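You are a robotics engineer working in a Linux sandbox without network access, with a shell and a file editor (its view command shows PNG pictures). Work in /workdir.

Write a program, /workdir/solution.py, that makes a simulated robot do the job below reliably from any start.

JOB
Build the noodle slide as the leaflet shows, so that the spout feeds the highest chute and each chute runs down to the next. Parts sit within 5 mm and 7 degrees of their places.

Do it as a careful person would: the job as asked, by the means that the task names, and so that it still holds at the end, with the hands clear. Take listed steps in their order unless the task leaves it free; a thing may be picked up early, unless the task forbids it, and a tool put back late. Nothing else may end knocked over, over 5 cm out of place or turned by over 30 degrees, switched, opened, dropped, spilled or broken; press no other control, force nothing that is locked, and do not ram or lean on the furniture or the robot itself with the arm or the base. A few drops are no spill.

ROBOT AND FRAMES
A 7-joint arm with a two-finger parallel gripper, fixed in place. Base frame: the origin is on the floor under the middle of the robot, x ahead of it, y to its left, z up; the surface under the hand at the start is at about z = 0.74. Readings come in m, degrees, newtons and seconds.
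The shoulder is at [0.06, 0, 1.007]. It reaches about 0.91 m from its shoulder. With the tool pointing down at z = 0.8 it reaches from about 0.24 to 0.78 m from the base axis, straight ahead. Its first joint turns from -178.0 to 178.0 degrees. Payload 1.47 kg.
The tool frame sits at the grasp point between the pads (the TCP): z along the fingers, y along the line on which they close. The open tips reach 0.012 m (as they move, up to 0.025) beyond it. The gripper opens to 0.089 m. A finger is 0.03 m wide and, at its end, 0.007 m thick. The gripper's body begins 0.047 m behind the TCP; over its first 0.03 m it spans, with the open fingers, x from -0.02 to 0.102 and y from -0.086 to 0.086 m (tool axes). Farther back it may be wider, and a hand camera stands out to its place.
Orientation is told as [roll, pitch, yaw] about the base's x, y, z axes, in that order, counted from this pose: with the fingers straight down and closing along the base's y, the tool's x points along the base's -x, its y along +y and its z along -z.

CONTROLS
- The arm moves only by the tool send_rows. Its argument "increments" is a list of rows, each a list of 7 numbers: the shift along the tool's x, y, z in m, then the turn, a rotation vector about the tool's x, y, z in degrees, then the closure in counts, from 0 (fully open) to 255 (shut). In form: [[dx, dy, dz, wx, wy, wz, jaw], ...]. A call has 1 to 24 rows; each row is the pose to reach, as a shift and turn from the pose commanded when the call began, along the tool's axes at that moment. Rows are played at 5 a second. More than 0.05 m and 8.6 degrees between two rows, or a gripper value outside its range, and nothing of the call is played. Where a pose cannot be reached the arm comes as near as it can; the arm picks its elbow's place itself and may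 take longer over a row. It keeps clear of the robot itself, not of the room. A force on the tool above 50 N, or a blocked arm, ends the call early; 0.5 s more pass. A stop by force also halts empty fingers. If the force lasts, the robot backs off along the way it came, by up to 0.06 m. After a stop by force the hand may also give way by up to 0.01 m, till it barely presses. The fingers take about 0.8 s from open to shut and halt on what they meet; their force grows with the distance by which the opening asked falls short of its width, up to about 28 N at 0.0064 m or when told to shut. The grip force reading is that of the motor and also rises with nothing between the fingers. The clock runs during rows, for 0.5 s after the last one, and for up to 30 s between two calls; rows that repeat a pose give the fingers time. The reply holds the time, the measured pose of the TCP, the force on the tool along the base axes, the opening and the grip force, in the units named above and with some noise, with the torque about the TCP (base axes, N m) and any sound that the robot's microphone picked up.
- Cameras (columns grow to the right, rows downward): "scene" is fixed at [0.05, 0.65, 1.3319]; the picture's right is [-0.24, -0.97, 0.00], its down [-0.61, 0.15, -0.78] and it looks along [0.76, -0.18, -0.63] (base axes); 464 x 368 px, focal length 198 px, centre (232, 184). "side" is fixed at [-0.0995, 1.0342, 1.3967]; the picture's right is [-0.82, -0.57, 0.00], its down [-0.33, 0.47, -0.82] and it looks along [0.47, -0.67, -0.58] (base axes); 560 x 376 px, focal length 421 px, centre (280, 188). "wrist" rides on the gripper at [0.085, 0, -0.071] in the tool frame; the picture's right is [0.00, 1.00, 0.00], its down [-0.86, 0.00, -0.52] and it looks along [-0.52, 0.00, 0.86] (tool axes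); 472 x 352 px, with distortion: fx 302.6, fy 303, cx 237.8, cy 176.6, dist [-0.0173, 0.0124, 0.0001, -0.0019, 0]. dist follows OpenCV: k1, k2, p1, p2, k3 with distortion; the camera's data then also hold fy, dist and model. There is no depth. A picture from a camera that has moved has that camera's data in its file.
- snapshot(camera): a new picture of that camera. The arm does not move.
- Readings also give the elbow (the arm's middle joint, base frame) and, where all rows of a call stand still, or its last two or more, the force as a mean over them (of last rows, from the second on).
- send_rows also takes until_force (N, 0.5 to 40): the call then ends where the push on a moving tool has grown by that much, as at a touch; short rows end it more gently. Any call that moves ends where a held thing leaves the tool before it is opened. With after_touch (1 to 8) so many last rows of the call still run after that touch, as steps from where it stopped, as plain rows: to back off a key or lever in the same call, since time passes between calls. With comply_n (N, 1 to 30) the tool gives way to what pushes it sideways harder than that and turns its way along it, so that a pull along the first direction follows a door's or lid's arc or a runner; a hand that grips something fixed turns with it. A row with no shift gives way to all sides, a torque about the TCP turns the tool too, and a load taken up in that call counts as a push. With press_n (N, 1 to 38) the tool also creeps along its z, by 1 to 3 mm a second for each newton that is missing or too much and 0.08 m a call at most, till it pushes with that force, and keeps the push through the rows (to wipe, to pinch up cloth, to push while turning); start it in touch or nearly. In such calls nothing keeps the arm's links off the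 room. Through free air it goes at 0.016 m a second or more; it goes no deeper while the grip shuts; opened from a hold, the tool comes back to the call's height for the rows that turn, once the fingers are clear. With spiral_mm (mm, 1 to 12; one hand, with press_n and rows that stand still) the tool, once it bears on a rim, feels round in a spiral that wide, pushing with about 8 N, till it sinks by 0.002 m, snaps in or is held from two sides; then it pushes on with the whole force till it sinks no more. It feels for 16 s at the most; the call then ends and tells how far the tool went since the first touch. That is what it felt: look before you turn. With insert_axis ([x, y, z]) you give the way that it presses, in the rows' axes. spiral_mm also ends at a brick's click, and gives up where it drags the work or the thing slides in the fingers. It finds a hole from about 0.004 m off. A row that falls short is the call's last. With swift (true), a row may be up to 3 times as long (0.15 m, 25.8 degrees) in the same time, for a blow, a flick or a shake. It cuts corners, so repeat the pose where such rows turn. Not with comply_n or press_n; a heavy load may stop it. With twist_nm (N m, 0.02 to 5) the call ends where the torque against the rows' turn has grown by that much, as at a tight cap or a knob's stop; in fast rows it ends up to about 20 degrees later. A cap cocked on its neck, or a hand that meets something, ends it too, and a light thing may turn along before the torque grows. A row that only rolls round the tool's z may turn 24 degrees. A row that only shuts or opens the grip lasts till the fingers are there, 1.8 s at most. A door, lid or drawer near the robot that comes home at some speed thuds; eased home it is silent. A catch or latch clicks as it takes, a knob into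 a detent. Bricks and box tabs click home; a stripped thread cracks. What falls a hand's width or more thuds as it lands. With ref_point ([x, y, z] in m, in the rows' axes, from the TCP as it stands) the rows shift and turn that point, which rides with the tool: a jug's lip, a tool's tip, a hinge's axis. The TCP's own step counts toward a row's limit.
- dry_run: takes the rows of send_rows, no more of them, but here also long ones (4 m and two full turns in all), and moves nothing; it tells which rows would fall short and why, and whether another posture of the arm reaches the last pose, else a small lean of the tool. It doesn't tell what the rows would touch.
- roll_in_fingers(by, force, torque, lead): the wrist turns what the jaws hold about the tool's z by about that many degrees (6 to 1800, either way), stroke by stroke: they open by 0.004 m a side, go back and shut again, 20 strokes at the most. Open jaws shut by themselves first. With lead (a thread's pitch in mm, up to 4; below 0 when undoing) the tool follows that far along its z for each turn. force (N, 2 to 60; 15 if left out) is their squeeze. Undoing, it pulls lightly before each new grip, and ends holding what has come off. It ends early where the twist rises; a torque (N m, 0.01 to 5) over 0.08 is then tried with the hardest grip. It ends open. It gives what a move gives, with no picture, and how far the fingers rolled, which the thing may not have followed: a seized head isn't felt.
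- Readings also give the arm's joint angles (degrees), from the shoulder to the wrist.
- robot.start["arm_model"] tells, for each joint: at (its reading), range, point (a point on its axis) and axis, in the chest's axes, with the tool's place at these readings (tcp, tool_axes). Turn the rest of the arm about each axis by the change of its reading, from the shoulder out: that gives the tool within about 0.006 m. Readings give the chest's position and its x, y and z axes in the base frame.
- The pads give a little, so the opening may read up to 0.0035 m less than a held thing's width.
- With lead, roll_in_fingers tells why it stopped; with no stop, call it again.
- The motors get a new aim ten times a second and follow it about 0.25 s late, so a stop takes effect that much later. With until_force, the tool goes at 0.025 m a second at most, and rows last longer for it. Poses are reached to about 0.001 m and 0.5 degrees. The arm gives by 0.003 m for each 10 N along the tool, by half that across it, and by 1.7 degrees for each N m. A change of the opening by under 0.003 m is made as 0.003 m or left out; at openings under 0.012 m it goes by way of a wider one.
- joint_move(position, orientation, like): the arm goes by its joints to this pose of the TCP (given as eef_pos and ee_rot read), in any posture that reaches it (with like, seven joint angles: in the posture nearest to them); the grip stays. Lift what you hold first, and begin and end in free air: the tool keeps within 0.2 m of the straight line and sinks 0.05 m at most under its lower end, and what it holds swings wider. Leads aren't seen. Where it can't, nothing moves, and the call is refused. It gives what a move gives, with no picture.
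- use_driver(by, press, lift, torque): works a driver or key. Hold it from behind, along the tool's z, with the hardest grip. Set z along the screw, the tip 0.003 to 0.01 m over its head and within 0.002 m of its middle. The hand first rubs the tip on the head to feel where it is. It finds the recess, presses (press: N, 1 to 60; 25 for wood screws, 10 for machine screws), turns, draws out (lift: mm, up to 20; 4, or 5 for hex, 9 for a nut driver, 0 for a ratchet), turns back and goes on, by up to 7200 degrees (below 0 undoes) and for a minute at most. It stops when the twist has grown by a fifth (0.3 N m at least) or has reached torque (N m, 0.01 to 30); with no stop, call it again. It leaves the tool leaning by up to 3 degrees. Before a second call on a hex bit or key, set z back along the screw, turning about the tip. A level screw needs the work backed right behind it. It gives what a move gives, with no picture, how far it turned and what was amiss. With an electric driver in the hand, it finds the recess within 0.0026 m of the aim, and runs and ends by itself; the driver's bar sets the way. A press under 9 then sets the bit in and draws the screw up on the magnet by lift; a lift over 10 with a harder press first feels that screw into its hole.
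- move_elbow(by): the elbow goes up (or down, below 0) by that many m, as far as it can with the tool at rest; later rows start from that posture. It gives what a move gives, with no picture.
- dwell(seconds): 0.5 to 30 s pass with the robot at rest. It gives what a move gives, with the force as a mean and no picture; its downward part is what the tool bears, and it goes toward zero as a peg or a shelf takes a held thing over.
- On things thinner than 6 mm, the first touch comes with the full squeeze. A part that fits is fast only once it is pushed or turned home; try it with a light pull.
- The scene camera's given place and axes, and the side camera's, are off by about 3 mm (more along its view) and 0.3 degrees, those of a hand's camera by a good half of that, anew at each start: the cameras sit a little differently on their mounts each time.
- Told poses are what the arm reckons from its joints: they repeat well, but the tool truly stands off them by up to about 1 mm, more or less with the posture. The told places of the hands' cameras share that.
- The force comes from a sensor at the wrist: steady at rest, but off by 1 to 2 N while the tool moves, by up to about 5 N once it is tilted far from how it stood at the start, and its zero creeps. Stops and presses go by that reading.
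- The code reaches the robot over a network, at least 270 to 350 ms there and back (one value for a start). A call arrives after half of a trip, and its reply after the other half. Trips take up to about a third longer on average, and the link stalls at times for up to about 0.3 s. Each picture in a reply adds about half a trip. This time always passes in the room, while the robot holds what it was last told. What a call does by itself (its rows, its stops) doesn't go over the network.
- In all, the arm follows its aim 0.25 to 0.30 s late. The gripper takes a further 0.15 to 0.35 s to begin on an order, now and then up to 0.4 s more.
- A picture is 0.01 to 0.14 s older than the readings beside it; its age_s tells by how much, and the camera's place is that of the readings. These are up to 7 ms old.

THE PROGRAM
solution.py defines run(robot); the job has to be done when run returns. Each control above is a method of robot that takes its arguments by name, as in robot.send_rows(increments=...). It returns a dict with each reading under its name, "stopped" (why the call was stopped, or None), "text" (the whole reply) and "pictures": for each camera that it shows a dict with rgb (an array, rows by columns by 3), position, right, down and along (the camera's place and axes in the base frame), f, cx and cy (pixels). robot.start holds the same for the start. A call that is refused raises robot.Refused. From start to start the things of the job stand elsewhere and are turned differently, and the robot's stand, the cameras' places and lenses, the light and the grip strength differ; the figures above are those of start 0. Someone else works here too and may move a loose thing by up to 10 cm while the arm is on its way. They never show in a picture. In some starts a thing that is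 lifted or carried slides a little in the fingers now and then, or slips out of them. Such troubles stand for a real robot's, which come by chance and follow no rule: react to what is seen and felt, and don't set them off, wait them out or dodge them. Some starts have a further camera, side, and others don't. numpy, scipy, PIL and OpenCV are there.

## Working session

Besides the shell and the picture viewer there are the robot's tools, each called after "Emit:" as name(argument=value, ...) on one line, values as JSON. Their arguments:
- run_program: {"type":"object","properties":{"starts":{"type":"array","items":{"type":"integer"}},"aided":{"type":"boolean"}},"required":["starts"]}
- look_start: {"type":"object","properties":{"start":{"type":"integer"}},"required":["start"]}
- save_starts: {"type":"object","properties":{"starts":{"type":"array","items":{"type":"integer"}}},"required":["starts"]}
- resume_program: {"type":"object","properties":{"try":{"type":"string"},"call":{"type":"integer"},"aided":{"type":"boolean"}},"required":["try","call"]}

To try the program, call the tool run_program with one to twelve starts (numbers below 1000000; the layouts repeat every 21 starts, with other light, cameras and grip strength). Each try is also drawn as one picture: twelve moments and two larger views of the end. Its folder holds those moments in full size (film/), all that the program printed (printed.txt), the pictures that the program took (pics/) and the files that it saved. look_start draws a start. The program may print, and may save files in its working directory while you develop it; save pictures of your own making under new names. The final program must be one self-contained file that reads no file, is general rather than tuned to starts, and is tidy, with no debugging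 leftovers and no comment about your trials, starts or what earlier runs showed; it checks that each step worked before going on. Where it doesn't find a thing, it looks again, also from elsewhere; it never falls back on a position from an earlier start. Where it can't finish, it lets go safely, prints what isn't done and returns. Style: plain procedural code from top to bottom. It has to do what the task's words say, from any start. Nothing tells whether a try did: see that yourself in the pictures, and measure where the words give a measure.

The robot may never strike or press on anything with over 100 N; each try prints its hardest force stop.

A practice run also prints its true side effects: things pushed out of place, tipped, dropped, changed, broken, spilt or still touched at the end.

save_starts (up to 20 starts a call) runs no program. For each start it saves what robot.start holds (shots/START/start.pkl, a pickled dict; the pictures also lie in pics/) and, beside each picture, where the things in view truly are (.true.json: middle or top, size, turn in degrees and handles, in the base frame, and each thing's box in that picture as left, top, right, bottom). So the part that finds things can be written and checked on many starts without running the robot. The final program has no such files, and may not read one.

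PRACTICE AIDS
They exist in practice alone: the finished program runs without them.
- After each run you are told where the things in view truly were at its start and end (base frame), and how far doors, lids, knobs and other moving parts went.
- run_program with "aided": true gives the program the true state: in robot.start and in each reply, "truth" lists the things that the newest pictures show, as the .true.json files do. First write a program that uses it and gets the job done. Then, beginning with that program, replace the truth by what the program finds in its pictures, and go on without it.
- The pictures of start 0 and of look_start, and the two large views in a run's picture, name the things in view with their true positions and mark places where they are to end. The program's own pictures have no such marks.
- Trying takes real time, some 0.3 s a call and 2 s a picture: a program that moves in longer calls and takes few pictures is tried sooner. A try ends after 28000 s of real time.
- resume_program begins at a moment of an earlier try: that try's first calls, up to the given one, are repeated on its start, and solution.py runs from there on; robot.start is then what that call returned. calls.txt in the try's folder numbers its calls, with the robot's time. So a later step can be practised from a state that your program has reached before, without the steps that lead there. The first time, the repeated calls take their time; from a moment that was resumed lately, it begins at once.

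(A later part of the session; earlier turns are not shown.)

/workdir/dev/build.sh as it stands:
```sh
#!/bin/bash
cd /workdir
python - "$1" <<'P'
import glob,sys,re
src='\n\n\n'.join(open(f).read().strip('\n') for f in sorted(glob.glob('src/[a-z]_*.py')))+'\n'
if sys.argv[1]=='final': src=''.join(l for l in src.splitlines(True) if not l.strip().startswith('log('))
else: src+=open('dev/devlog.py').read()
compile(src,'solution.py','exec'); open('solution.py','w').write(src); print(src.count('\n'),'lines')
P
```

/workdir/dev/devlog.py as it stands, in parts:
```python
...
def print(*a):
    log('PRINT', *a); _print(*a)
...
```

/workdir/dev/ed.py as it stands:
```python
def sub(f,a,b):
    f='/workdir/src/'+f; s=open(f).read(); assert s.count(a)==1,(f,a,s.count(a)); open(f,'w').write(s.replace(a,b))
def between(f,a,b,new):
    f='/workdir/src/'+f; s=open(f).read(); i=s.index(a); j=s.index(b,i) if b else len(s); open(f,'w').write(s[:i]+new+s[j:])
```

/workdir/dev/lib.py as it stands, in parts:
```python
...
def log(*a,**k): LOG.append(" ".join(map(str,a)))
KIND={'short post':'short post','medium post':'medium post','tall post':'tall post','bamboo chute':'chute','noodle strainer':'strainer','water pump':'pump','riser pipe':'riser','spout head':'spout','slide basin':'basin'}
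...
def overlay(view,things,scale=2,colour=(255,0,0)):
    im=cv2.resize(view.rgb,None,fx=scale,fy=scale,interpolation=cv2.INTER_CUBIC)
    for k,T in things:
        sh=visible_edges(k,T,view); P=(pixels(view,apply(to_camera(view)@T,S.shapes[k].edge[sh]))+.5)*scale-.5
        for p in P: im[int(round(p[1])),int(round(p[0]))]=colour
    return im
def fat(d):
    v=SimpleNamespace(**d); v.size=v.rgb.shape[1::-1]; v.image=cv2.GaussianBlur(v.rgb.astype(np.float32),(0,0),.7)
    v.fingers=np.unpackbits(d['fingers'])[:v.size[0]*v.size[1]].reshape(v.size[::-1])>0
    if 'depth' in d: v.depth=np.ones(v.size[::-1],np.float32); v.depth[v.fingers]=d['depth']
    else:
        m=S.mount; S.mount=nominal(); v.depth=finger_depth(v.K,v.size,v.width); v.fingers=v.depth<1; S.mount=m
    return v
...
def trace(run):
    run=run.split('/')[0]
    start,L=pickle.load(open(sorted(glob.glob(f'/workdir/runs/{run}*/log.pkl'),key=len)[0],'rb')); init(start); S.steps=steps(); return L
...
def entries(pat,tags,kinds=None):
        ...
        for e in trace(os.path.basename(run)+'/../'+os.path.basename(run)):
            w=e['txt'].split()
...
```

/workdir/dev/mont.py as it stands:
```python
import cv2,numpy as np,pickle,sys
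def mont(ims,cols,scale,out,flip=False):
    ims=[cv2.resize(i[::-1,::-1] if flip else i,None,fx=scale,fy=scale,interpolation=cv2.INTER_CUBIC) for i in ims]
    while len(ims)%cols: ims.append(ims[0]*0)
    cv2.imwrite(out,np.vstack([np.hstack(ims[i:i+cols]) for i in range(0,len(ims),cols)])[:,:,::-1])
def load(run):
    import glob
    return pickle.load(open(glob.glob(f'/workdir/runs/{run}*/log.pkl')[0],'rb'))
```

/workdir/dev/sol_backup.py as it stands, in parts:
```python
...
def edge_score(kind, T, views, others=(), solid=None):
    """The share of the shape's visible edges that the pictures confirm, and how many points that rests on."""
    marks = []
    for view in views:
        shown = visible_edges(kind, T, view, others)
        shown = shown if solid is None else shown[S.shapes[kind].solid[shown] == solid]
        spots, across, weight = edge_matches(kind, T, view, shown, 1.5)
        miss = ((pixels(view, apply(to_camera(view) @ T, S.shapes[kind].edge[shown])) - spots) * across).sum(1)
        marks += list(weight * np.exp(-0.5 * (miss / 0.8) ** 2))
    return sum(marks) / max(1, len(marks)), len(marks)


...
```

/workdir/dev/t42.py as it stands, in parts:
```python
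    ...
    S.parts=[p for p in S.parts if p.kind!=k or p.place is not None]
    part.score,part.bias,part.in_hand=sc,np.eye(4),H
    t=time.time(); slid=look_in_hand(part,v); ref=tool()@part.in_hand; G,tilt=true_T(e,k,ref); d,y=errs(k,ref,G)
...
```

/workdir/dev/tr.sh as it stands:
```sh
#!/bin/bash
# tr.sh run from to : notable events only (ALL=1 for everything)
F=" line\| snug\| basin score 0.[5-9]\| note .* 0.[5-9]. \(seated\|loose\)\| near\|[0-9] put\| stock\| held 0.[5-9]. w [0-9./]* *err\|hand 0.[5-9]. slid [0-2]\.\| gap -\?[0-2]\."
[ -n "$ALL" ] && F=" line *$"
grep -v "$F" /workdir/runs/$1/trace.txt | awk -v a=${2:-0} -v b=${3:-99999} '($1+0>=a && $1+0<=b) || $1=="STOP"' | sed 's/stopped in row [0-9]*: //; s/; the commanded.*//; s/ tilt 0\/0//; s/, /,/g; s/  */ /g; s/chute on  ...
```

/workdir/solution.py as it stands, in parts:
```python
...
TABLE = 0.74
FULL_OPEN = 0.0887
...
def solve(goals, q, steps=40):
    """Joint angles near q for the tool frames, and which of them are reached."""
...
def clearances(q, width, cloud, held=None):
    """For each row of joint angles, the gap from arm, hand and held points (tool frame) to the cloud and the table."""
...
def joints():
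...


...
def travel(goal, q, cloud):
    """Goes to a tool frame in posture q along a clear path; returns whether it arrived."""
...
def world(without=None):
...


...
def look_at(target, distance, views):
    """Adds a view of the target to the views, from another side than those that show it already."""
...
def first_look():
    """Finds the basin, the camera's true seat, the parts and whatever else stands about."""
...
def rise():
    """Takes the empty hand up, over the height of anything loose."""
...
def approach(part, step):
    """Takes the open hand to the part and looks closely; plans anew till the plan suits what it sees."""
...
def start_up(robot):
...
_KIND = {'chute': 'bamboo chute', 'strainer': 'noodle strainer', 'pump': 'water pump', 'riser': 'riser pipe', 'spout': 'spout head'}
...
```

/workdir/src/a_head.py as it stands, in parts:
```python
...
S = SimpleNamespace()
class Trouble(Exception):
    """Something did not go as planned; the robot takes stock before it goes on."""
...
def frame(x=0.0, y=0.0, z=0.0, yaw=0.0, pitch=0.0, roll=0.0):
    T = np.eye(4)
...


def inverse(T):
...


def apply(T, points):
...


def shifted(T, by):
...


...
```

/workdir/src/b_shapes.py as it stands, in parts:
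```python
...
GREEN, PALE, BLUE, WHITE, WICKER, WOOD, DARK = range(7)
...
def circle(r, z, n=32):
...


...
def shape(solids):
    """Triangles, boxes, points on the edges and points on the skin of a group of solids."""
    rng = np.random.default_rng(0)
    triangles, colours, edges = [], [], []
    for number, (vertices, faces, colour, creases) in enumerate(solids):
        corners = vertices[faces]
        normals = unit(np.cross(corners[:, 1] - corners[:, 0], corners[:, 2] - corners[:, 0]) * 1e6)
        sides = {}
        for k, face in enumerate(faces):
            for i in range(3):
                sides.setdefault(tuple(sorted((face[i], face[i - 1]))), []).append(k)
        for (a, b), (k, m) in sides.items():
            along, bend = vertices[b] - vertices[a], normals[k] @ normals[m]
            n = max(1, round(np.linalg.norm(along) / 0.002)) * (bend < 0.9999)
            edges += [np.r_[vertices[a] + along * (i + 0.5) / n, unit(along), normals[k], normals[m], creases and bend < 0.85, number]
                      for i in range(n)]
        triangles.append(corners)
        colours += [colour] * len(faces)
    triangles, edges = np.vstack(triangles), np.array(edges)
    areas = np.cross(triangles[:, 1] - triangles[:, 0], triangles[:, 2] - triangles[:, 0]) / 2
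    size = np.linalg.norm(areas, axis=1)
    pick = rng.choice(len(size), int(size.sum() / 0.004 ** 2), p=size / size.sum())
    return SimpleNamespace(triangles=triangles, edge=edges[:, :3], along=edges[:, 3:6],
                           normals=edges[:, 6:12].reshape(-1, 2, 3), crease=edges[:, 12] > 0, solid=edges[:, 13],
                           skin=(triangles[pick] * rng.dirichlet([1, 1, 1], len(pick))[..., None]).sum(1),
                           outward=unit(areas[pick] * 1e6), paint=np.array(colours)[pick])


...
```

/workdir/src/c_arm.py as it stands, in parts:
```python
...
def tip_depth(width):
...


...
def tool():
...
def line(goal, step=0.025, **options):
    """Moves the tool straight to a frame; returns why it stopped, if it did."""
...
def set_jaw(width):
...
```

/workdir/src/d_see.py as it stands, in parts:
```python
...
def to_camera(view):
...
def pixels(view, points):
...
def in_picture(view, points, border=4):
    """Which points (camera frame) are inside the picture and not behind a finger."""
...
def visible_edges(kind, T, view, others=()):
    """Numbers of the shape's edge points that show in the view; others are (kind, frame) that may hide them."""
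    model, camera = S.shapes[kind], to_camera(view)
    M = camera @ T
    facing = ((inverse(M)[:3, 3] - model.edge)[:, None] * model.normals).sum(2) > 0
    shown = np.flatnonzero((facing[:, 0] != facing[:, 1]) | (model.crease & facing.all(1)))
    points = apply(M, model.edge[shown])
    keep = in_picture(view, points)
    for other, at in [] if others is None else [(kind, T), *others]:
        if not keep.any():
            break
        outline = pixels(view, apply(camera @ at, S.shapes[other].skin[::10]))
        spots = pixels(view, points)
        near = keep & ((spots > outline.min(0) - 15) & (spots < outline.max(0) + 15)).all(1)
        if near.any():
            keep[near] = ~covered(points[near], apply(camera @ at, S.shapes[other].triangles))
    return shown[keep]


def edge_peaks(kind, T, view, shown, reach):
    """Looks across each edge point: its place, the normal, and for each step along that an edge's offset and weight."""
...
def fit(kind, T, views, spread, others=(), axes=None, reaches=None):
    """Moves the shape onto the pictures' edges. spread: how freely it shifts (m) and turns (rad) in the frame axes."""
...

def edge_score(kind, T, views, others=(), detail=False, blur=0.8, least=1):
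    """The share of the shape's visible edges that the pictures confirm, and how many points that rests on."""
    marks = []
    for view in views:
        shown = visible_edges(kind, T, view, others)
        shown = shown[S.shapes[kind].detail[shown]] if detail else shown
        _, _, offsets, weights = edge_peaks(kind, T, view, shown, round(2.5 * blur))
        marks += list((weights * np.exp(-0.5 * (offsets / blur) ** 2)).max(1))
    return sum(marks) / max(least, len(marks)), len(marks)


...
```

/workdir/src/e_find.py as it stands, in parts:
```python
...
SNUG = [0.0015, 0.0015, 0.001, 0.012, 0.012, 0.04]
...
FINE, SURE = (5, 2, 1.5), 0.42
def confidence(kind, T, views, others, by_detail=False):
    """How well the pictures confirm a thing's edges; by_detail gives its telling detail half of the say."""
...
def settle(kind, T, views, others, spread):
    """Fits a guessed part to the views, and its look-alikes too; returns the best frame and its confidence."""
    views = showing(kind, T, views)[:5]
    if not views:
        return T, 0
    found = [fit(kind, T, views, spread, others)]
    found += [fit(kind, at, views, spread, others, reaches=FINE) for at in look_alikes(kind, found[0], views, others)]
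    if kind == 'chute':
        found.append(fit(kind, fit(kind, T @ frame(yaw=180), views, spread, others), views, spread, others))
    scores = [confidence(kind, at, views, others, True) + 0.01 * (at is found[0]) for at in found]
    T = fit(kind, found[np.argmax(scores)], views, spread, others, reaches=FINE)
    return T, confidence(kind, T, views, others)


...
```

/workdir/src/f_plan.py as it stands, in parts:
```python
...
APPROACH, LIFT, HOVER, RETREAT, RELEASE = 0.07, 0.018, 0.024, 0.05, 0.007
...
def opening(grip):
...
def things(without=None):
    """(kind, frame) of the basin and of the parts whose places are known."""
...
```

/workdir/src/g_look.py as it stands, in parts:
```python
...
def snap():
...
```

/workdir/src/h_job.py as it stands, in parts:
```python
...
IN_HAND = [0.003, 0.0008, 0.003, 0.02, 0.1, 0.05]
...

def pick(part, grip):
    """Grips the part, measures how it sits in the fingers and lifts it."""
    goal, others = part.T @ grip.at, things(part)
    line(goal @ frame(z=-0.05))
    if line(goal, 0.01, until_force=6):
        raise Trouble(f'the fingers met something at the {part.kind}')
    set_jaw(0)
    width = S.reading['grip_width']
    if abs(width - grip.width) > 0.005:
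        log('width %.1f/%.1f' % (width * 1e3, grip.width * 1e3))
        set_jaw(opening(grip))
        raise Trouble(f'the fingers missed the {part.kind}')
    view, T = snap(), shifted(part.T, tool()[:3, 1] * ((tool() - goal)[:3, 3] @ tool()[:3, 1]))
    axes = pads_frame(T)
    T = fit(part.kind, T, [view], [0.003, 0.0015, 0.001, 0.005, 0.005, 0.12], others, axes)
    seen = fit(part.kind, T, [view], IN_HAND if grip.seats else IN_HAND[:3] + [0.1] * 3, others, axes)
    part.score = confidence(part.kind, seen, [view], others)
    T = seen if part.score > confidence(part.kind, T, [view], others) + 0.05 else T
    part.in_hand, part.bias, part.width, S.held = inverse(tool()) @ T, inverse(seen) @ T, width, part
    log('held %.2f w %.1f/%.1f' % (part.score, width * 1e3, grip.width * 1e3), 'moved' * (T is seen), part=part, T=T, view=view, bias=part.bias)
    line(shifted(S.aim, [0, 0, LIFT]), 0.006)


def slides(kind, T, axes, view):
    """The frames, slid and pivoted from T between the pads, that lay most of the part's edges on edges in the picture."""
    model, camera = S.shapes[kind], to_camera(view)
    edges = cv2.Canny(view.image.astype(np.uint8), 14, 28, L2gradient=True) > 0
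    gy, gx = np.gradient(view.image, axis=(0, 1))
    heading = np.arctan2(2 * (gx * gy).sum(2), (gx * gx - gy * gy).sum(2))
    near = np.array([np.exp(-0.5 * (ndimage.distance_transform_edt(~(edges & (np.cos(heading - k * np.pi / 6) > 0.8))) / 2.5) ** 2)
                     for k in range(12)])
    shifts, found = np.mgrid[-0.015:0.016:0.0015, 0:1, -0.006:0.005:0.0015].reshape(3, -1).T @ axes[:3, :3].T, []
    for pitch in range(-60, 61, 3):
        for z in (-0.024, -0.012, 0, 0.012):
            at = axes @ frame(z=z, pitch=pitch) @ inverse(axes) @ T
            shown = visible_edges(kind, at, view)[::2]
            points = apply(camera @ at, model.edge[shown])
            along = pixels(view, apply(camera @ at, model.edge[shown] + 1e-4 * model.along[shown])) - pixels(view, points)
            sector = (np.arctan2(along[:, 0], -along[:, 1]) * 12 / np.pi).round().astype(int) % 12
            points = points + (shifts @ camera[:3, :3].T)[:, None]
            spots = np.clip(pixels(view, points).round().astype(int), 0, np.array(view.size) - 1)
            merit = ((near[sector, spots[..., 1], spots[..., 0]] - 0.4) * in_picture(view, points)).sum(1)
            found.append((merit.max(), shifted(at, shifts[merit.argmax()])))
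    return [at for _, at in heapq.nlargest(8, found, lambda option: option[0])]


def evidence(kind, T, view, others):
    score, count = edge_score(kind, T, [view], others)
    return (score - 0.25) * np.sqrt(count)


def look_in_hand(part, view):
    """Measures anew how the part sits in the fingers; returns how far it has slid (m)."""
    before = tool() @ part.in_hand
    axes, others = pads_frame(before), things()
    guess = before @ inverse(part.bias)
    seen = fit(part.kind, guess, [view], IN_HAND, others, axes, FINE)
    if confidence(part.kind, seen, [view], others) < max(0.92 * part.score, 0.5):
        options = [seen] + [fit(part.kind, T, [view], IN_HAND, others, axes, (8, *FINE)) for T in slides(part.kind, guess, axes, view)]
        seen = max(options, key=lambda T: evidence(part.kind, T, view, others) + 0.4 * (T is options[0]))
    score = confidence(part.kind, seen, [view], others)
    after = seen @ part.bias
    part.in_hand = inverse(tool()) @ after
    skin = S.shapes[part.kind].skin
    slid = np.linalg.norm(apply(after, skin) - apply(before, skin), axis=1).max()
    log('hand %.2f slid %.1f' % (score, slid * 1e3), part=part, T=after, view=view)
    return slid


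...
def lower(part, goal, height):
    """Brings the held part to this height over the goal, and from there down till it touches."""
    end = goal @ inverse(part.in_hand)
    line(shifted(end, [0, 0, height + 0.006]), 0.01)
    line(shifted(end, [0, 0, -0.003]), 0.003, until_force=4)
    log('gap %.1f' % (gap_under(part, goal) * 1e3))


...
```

```bash
cd /workdir/dev && python - <<'E'
from ed import *
between('h_job.py',"    seen = fit(part.kind, guess, [view], IN_HAND, others, axes, FINE)","    score = confidence(part.kind, seen","""    options = [fit(part.kind, guess, [view], IN_HAND, others, axes, FINE)]
    options += [fit(part.kind, T, [view], IN_HAND, others, axes, (8, *FINE)) for T in slides(part.kind, guess, axes, view)]
    seen = max(options, key=lambda T: evidence(part.kind, T, view, others) + 0.4 * (T is options[0]))
""")
sub('h_job.py',"""    line(shifted(end, [0, 0, height + 0.006]), 0.01)
    line(shifted(end, [0, 0, -0.003]), 0.003, until_force=4)
""","""    if not line(shifted(end, [0, 0, height + 0.006]), 0.005, until_force=5):
        line(shifted(end, [0, 0, -0.003]), 0.003, until_force=4)
""")
E
export OMP_NUM_THREADS=1; (python t42.py 020_start21/,020_start23/,020_start28/,020_start34/ > /tmp/a.txt 2>&1 &  python t42.py 020_start37/,020_start29/,019_start27/,020_start35/ > /tmp/b.txt 2>&1; wait); cat /tmp/a.txt /tmp/b.txt | grep -v '^{'; cd ..; ALL=1 dev/tr.sh 020_start26 440 500; ALL=1 dev/tr.sh 020_start31 290 345 | cut -c1-700;  dev/tr.sh 020_start32 280 ; dev/tr.sh 020_start38 380
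```

```text
020s21@160 pump hand 0.70 slid 4.0 [-0.1  0.5  0.6] tilt 1/1
020s21@382 chute hand 0.54 slid 34.3 [0.6 0.4 1.9] tilt 15/15
   bad 020s21@668 riser z 3 p -0 err 4 hand 0.57 slid 1.4 was 0.61
020s28@206 short post hand 0.58 slid 7.4 [-2.  -0.1 -2.3] tilt 1/1
020s28@255 medium post hand 0.58 slid 4.2 [ 0.9  1.1 -0.7] tilt 0/0
020s34@334 chute hand 0.52 slid 1.3 [-3.5  0.2  0.2] tilt 0/0
   bad 020s34@334 chute z 19 p 21 err 10 hand 0.43 slid 39.8 was 0.56
019s27@107 strainer hand 0.51 slid 5.1 [ 0.5 -0.2  1.3] tilt 2/3
019s27@379 riser hand 0.65 slid 31.8 [-11.3  -1.5 -25.1] tilt 7/0
   bad 019s27@379 riser z 17 p -0 err 31 hand 0.63 slid 18.3 was 0.53
020s29@126 strainer hand 0.56 slid 8.1 [ 0.6 -0.8  0.2] tilt 0/1
020s29@432 riser hand 0.67 slid 4.1 [-0.3 -0.7 -0.4] tilt 0/0
 446 note riser 0.61 loose err [-1,-2,2] yaw 1|446 near err [-1,-2,0] yaw 1|453 held 0.61 w 21.6/22.1 err [-1,-3,1] yaw 0|463 hand 0.62 slid 1.6 err [-1,-3,2] yaw -0|463 basin score 0.57 425 [-0.3 0.6 0.3] 0.1|468 line the force on the tool changed by as much as was asked|468 gap 0.4|468 hand 0.66 slid 1.1 err [-1,-2,2] yaw 0|473 basin score 0.54 499 [0.1 0. 0.4] 0.0|473 snug 0.66|473 note riser 0.66 seated err [-1,-2,3] yaw -0|473 put err [-1,-3,2] yaw 0|473 == spout seat 1.6 grip 0.0|482 note spout 0.69 loose err [0,-2,1] yaw 0|482 near err [0,-2,0] yaw 0|486 line the force on the tool changed by as much as was asked|486 PRINT the fingers met something at the spout
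 290 held 0.61 w 39.6/39.9 err [0,1,1] yaw 0|300 hand 0.54 slid 2.4 err [-1,2,1] yaw -0|300 basin score 0.76 298 [-0.4 -0. -0.4] 0.2|315 line the force on the tool changed by as much as was asked|315 gap 0.1|315 hand 0.60 slid 0.4 err [0,3,0] yaw -0|320 basin score 0.49 507 [ 0.1 0.5 -0.4] -0.1|320 snug 0.65|320 note chute 0.64 seated err [0,3,0] yaw -0|320 put err [0,3,1] yaw 0|320 == medium post seat 0.5 grip 0.0|328 note chute 0.63 loose err [0,1,0] yaw 0|328 near err [0,1,0] yaw 0|336 width 3.6/39.9|338 PRINT the fingers missed the chute|STOP joint_move the held thing left the tool
 291 gap 12.0|295 press 0.0: 0.7 [0.2 0.7]|304 == medium post seat 2.2 grip 0.2|318 width 2.8/39.9|320 PRINT the fingers missed the chute|348 note chute 0.36 lost err [5,-5,9] yaw 12|348 == medium post seat 2.9 grip 1.1|394 hand 0.49 slid 1.7 err [-4,-2,0] yaw -0|400 hand 0.47 slid 0.4 err [-4,-2,1] yaw -0|404 == tall post seat 2.3 grip 1.1|438 basin score 0.47 420 [ 0. 0.9 -0. ] 0.8|438 == riser seat 3.7 grip 0.2|489 == spout seat 3.4 grip 1.8|517 gap 11.0|520 press 0.0: 10.7 [-0.9 1.4]|523 press 3.5: 10.3 [-1.1 1.1]|526 press -7.0: 10.5 [-0.7 0.6]|529 press 10.5: -1.0 [-0.7 -0.1]|561 PRINT the noodle slide is built|561 end
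 380 gap 17.9|384 press 0.0: 16.5 [-1.4 -3.4]|395 gap 17.3|398 press 0.0: 16.0 [-3.9 1.9]|401 press 3.5: 16.0 [-4. 1.9]|404 press -7.0: 15.9 [-4. 2.]|407 press 10.5: 16.1 [-4. 1.9]|417 gap 16.3|420 press 0.0: 15.4 [-3.9 -2.7]|423 press 3.5: 15.5 [-4. -2.9]|426 press -7.0: 15.3 [-4.1 -3. ]|429 press 10.5: 15.6 [-4. -2.9]|432 press -14.0: 15.3 [-3.8 -3.1]|442 gap 17.3|446 press 0.0: 16.1 [-0.9 0.5]|456 gap 16.9|460 press 0.0: 16.7 [-3.3 -0.5]|464 PRINT the chute does not go in|470 hand 0.57 slid 5.6 err [17,8,17] yaw -0 tilt 2/20|486 gap 18.3|514 note chute 0.14 lost err [-60,-73,0] yaw 3|557 == short post seat 0.3 grip 0.2|596 held 0.79 w 39.6/39.9 moved err [2,-1,2] yaw -0|613 == medium post seat 4.4 grip 1.7|628 held 0.61 w 39.6/40.7 moved err [3,-3,2] yaw -0 tilt 0/1|640 hand 0.51 slid 4.2 err [1,0,2] yaw -0 tilt 2/3|671 == tall post seat 7.4 grip 4.5|717 == riser seat 7.4 grip 5.3|725 note riser 0.35 lost err [3,-3,3] yaw -36|725 PRINT the riser is not where it was
```

```bash
cd /workdir/dev && python t42.py 020_start38/ | grep -v '^{'; cat > t41.py <<'E'
from lib import *
ims=[]
def ov(v,k,T,crop=True):
    im=cv2.resize(v.rgb,None,fx=2,fy=2,interpolation=cv2.INTER_CUBIC)
    if T is not None:
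        sh=visible_edges(k,T,v); P=(pixels(v,apply(to_camera(v)@T,S.shapes[k].edge[sh]))+.5)*2-.5
        for q in P: cv2.circle(im,(int(round(q[0])),int(round(q[1]))),1,(255,0,0),-1)
    return im[:,220:730]
if __name__=='__main__':
  for pat,tag,k,t0,t1 in(('019_start27/','hand','riser',378,380),('020_start38/','near','riser',700,730),('020_start38/','hand','chute',360,380)):
    for e in entries(pat,[tag],[k]):
      if t0<=float(e['txt'].split()[0])<=t1: ims.append(ov(fat(e['view']),k,e['T']))
  mont(ims,3,.9,'/workdir/v/a.png')
  for run,t0,t1,k in(('020_start31',320,400,'chute'),('020_start32',304,350,'chute'),('020_start26',473,520,'spout'),('019_start36',0,600,'chute')):
    seen={}
    for e in trace(run):
        if t0<=float(e['txt'].split()[0])<=t1:
            for t in e['truth'] or []:
                if KIND.get(t['name'])==k and t['centre'][2]<.768: seen.setdefault((*np.round(t['centre'][:2],2).tolist(),round(t['yaw']/3)*3),e['txt'].split()[0])
    print(run,seen)
E
python t41.py
```

```text
020_start31 {(0.47, 0.56, -87): '320', (0.6, 0.56, -117): '320', (0.48, 0.62, -90): '331', (0.49, 0.65, -90): '334', (0.48, 0.65, -87): '336'}
020_start32 {(0.49, 0.63, -84): '304', (0.57, 0.61, -96): '304', (0.44, 0.68, -87): '315', (0.48, 0.69, -99): '320'}
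020_start26 {(0.33, 0.53, -39): '473', (0.28, 0.54, -39): '486', (0.28, 0.55, -36): '488'}
019_start36 {(0.47, 0.64, -93): '10', (0.57, 0.65, -60): '10', (0.68, 0.62, -93): '10', (0.43, 0.68, -93): '268', (0.57, 0.65, -57): '368', (0.46, 0.14, 60): '391'}
```

View /workdir/v/a.png

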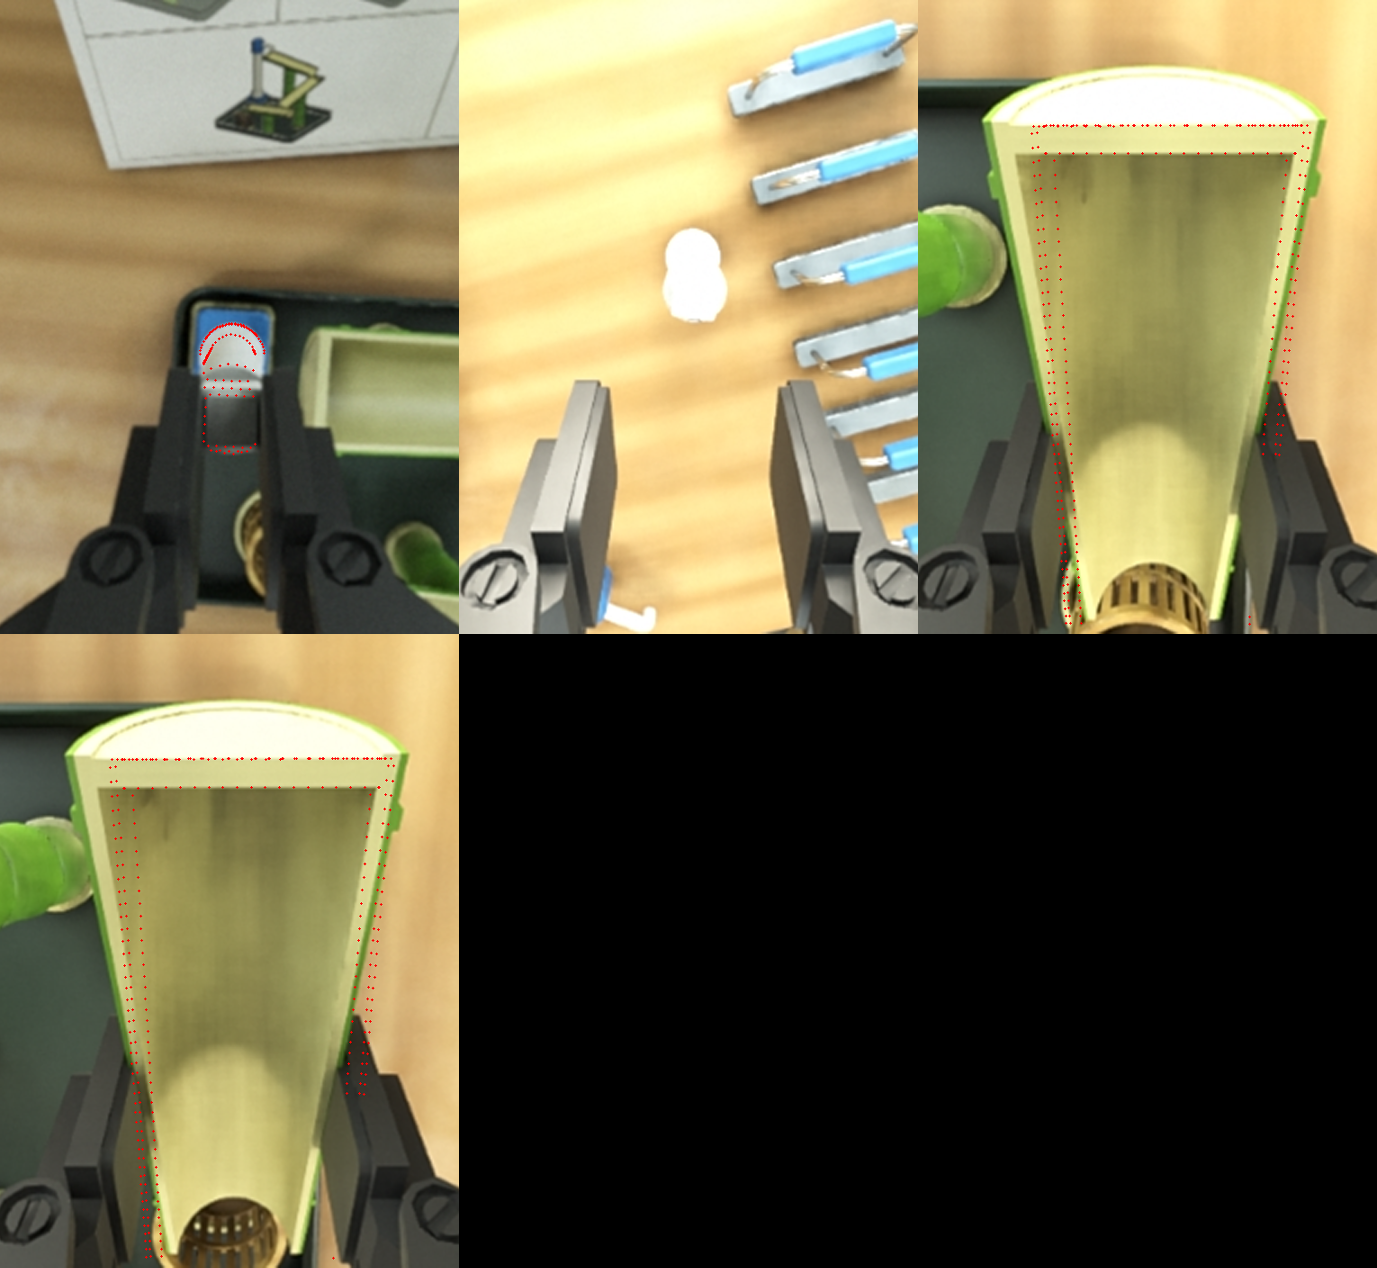

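```bash
cd /workdir/dev && python - <<'E'
from ed import *
sub('b_shapes.py',"creases and bend < 0.85, number]\n                      for i in range(n)]","creases and bend < 0.85,\n                            number, colour] for i in range(n)]")
sub('b_shapes.py',"solid=edges[:, 13],\n","solid=edges[:, 13],\n                           light=np.isin(edges[:, 14], (WHITE, PALE)),\n")
sub('d_see.py',"""        _, _, offsets, weights = edge_peaks(kind, T, view, shown, round(2.5 * blur))
        marks += list((weights * np.exp(-0.5 * (offsets / blur) ** 2)).max(1))
""","""        spots, _, offsets, weights = edge_peaks(kind, T, view, shown, round(2.5 * blur))
        glare = S.shapes[kind].light[shown] & (view.image[tuple(spots.round().astype(int).T[::-1])].min(1) > 243)
        marks += list(np.maximum((weights * np.exp(-0.5 * (offsets / blur) ** 2)).max(1), 0.4 * glare))
""")
sub('d_see.py',"detail=False, blur=0.8, least=1):","detail=False, blur=0.8):")
sub('d_see.py',"sum(marks) / max(least, len(marks))","sum(marks) / max(1, len(marks))")
sub('d_see.py',"in [] if others is None else [(kind, T), *others]:","in [(kind, T), *others]:")
sub('e_find.py',"+ 0.01 * (at is found[0])","+ 0.02 * (at is found[0])")
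sub('h_job.py',"""            found.append((merit.max(), shifted(at, shifts[merit.argmax()])))
    return [at for _, at in heapq.nlargest(8, found, lambda option: option[0])]
""","""            found.append((merit.max(), shifted(at, shifts[merit.argmax()])))
    return [at for _, at in heapq.nlargest(8, found, lambda option: option[0])]


def between_pads(part, T):
    \"\"\"Whether a part in this frame would fill the gap between the pads.\"\"\"
    x, y, z = apply(inverse(tool()) @ T, S.shapes[part.kind].skin).T
    inside = y[(abs(x) < 0.016) & (z < tip_depth(part.width) + 0.001) & (z > -0.03)]
    return len(inside) > 3 and np.ptp(inside) > part.width - 0.003
""")
sub('h_job.py',"""    seen = max(options, key=lambda T: evidence(part.kind, T, view, others) + 0.4 * (T is options[0]))
""","""    seen = max(options, key=lambda T: evidence(part.kind, T, view, others) + (0.5 if T is options[0] else 0 if between_pads(part, T) else -9))
""")
between('h_job.py',"def pick(part, grip):","    view, T = snap(), shifted(",'''def still_there(part):
    """Whether a new picture shows the part where it was."""
    view, others = snap(), things(part)
    T = fit(part.kind, part.T, [view], SNUG, others, reaches=(8, *FINE))
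    log('there %.2f' % confidence(part.kind, T, [view], others), part=part, T=T, view=view)
    return confidence(part.kind, T, [view], others) > 0.34


def pick(part, grip):
    """Grips the part, measures how it sits in the fingers and lifts it."""
    goal, others = part.T @ grip.at, things(part)
    for gap in (0.045, 0):
        if line(goal @ frame(z=-gap), 0.01, until_force=6) or not still_there(part):
            line(goal @ frame(z=-APPROACH))
            raise Trouble(f'the {part.kind} is not where it was')
    set_jaw(0)
    width = S.reading['grip_width']
    if abs(width - grip.width) > 0.005:
        log('width %.1f/%.1f' % (width * 1e3, grip.width * 1e3))
        set_jaw(opening(grip))
        raise Trouble(f'the fingers missed the {part.kind}')
''')
E
sed -i 's/part.score,part.bias,part.in_hand=sc,np.eye(4),H/part.score,part.bias,part.in_hand,part.width=sc,np.eye(4),H,S.reading["grip_width"]/' t42.py; sed -i 's/\\| near/\\| near\\| there 0.[5-9]/' tr.sh; python t42.py 019_start27/ | grep -v '^{'; cd ..;  dev/tr.sh 020_start30 380 | cut -c1-2200
```

```text
019s27@107 strainer hand 0.51 slid 5.1 [ 0.5 -0.2  1.3] tilt 2/3
   bad 019s27@379 riser z 17 p -0 err 21 hand 0.65 slid 19.4 was 0.53
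STOP joint_move the held thing left the tool|380 basin score 0.39 327 [ 0. -0.2 -0.3] -0.1|380 == medium post seat 10.4 grip 4.5|389 note chute 0.35 lost err [3,0,-3] yaw 178 tilt 0/28|389 PRINT the chute is not where it was|412 == medium post seat 11.0 grip 4.5|436 note chute 0.36 lost err [4,-4,-3] yaw 178 tilt 0/28|436 PRINT the chute is not where it was|589 == medium post seat 5.3 grip 2.2|613 hand 0.70 slid 7.3 err [-4,-3,1] yaw 0 tilt 3/4|632 PRINT no chute in sight|659 PRINT no way to take the chute|694 PRINT no way to take the chute|729 PRINT no way to take the chute|752 refused [ 25. 27. 9. 77. 53. 62. -88.] [ 86.3 46.8 -14.6 57.6 -46.6 69.2 91|767 note chute 0.48 loose err [43,-40,-109] yaw -26 tilt 178/0|767 PRINT no way to take the chute|926 PRINT no chute in sight|1022 PRINT no way to take the chute|1061 note chute 0.39 lost err [79,-55,-106] yaw 156 tilt 175/0|1184 PRINT no chute in sight|1184 PRINT not done: tall post,riser,spout|1184 end
```

```bash
cd /workdir/dev && cat > t43.py <<'E'
from lib import *
def crops(views,P,n=5,r=70,things=()):
    ims=[]
    for v in sorted([v for v in views if in_picture(v,apply(to_camera(v),P),20)],key=lambda v:np.linalg.norm(v.told[:3,3]-P))[:n]:
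        c=pixels(v,apply(to_camera(v),P)).astype(int)*2
        im=np.pad(overlay(v,things),[(2*r,2*r),(2*r,2*r),(0,0)]); ims.append(im[c[1]:c[1]+4*r,c[0]:c[0]+4*r])
    return ims+[np.zeros((4*r,4*r,3),np.uint8)]*(n-len(ims))
if __name__=='__main__':
  ims=[]
  for e in list(entries('020_start30/',['stock']))[:4]:
    views=[fat(v) for v in e['views']]
    t=[t for t in e['truth'] if 'chute' in t['name'] and t['centre'][1]>.45]; print(e['id'],t)
    if t: ims+=crops(views,np.array(t[0]['centre']))
  mont(ims,5,1,'/workdir/v/a.png')
E
python t43.py
```

```text
020s30@310 [{'name': 'bamboo chute', 'centre': [0.495, 0.534, 0.768], 'size': [0.151, 0.04, 0.051], 'yaw': 106.0, 'tilt': 7, 'foot_top_z': [0.732, 0.803]}, {'name': 'bamboo chute', 'centre': [0.593, 0.632, 0.766], 'size': [0.151, 0.04, 0.051], 'yaw': -84.0, 'tilt': 0, 'foot_top_z': [0.74, 0.791]}, {'name': 'bamboo chute', 'centre': [0.529, 0.649, 0.769], 'size': [0.151, 0.04, 0.051], 'yaw': 104.0, 'tilt': 28, 'foot_top_z': [0.71, 0.829]}]
020s30@412 [{'name': 'bamboo chute', 'centre': [0.593, 0.632, 0.766], 'size': [0.151, 0.04, 0.051], 'yaw': -84.0, 'tilt': 0, 'foot_top_z': [0.74, 0.791]}, {'name': 'bamboo chute', 'centre': [0.529, 0.649, 0.769], 'size': [0.151, 0.04, 0.051], 'yaw': 104.0, 'tilt': 28, 'foot_top_z': [0.71, 0.829]}]
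020s30@589 [{'name': 'bamboo chute', 'centre': [0.593, 0.632, 0.766], 'size': [0.151, 0.04, 0.051], 'yaw': -84.0, 'tilt': 0, 'foot_top_z': [0.74, 0.791]}, {'name': 'bamboo chute', 'centre': [0.529, 0.649, 0.769], 'size': [0.151, 0.04, 0.051], 'yaw': 104.0, 'tilt': 28, 'foot_top_z': [0.71, 0.829]}]
020s30@659 [{'name': 'bamboo chute', 'centre': [0.542, 0.659, 0.758], 'size': [0.151, 0.04, 0.051], 'yaw': 70.0, 'tilt': 85, 'foot_top_z': [0.735, 0.782]}]
```

View /workdir/v/a.png

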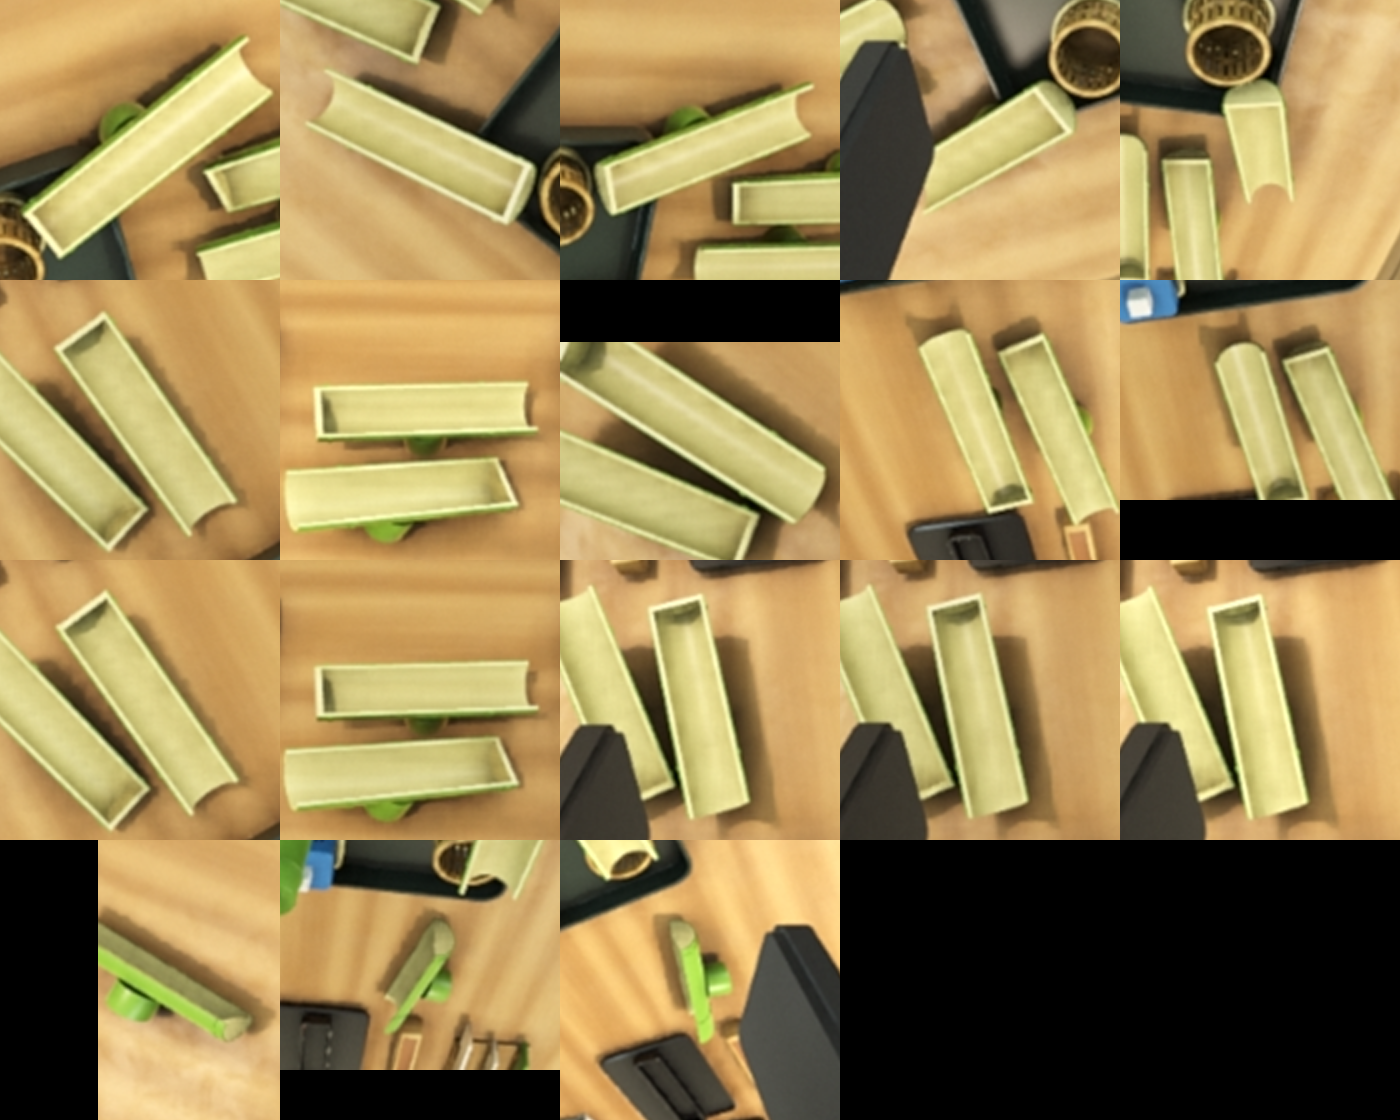

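```bash
cd /workdir/dev
cat > prog_drop.py <<'E'


def _run(robot):
    start_up(robot); first_look()
    rng = np.random.default_rng(int(abs(S.basin[0, 3]) * 1e6))
    todo = list(zip(S.steps, S.parts))
    for n in rng.permutation(10):
        step, part = todo[n]
        if part.T is None: continue
        try:
            plan = approach(part, step); pick(part, plan.grip)
            for tr in range(8):
                to = (S.basin[:3, 3] - part.T[:3, 3]) * [1, 1, 0] * rng.choice([rng.uniform(0, .5), rng.uniform(0, 1.1)]) + [*rng.normal(0, .02, 2), rng.uniform(.04, .16)]
                goal = shifted(tool(), to) @ frame(pitch=rng.normal(0, 14), roll=rng.normal(0, 10))
                q, ok = solve(goal[None], joints())
                if ok[0] and next(clearances(q, part.width + .012, world(), apply(part.in_hand, S.shapes[part.kind].skin[::3]))) > .01 and travel(goal, q[0], world()): break
            S.held = None; set_jaw(part.width + 0.006)
        except Trouble as t:
            print(t); S.held = None; set_jaw(FULL_OPEN)
        near, part.T = tool()[:3, 3], None
        rise(); S.floor, views = TABLE + 0.17, []
        for target in [near] * 3 + [S.basin[:3, 3]] * 2: look_at(np.r_[target[:2], TABLE + 0.05], 0.42, views)
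        c = [t for t in S.truth if t['name'] == _KIND.get(part.kind, part.kind) and not any(p.T is not None and p.kind == part.kind and np.linalg.norm(p.T[:2, 3] - t['centre'][:2]) < .02 for p in S.parts)]
        if c:
            t = min(c, key=lambda t: np.linalg.norm(t['centre'] - near)); S.floor = TABLE + 0.12
            for _ in range(3): look_at(np.array(t['centre']), 0.3, views)
            log('drop', part.kind, t['centre'], t['tilt'], views=views, part=part, target=t)
            S.clutter = np.vstack([S.clutter, t['centre'] + np.mgrid[-1:1.1:.5, -1:1.1:.5, -1:1.1:.5].reshape(3, -1).T * [.03, .03, .025]])
        S.floor = TABLE
E
./build.sh dev && cat prog_drop.py >> ../solution.py
```

```text
1490 lines
```

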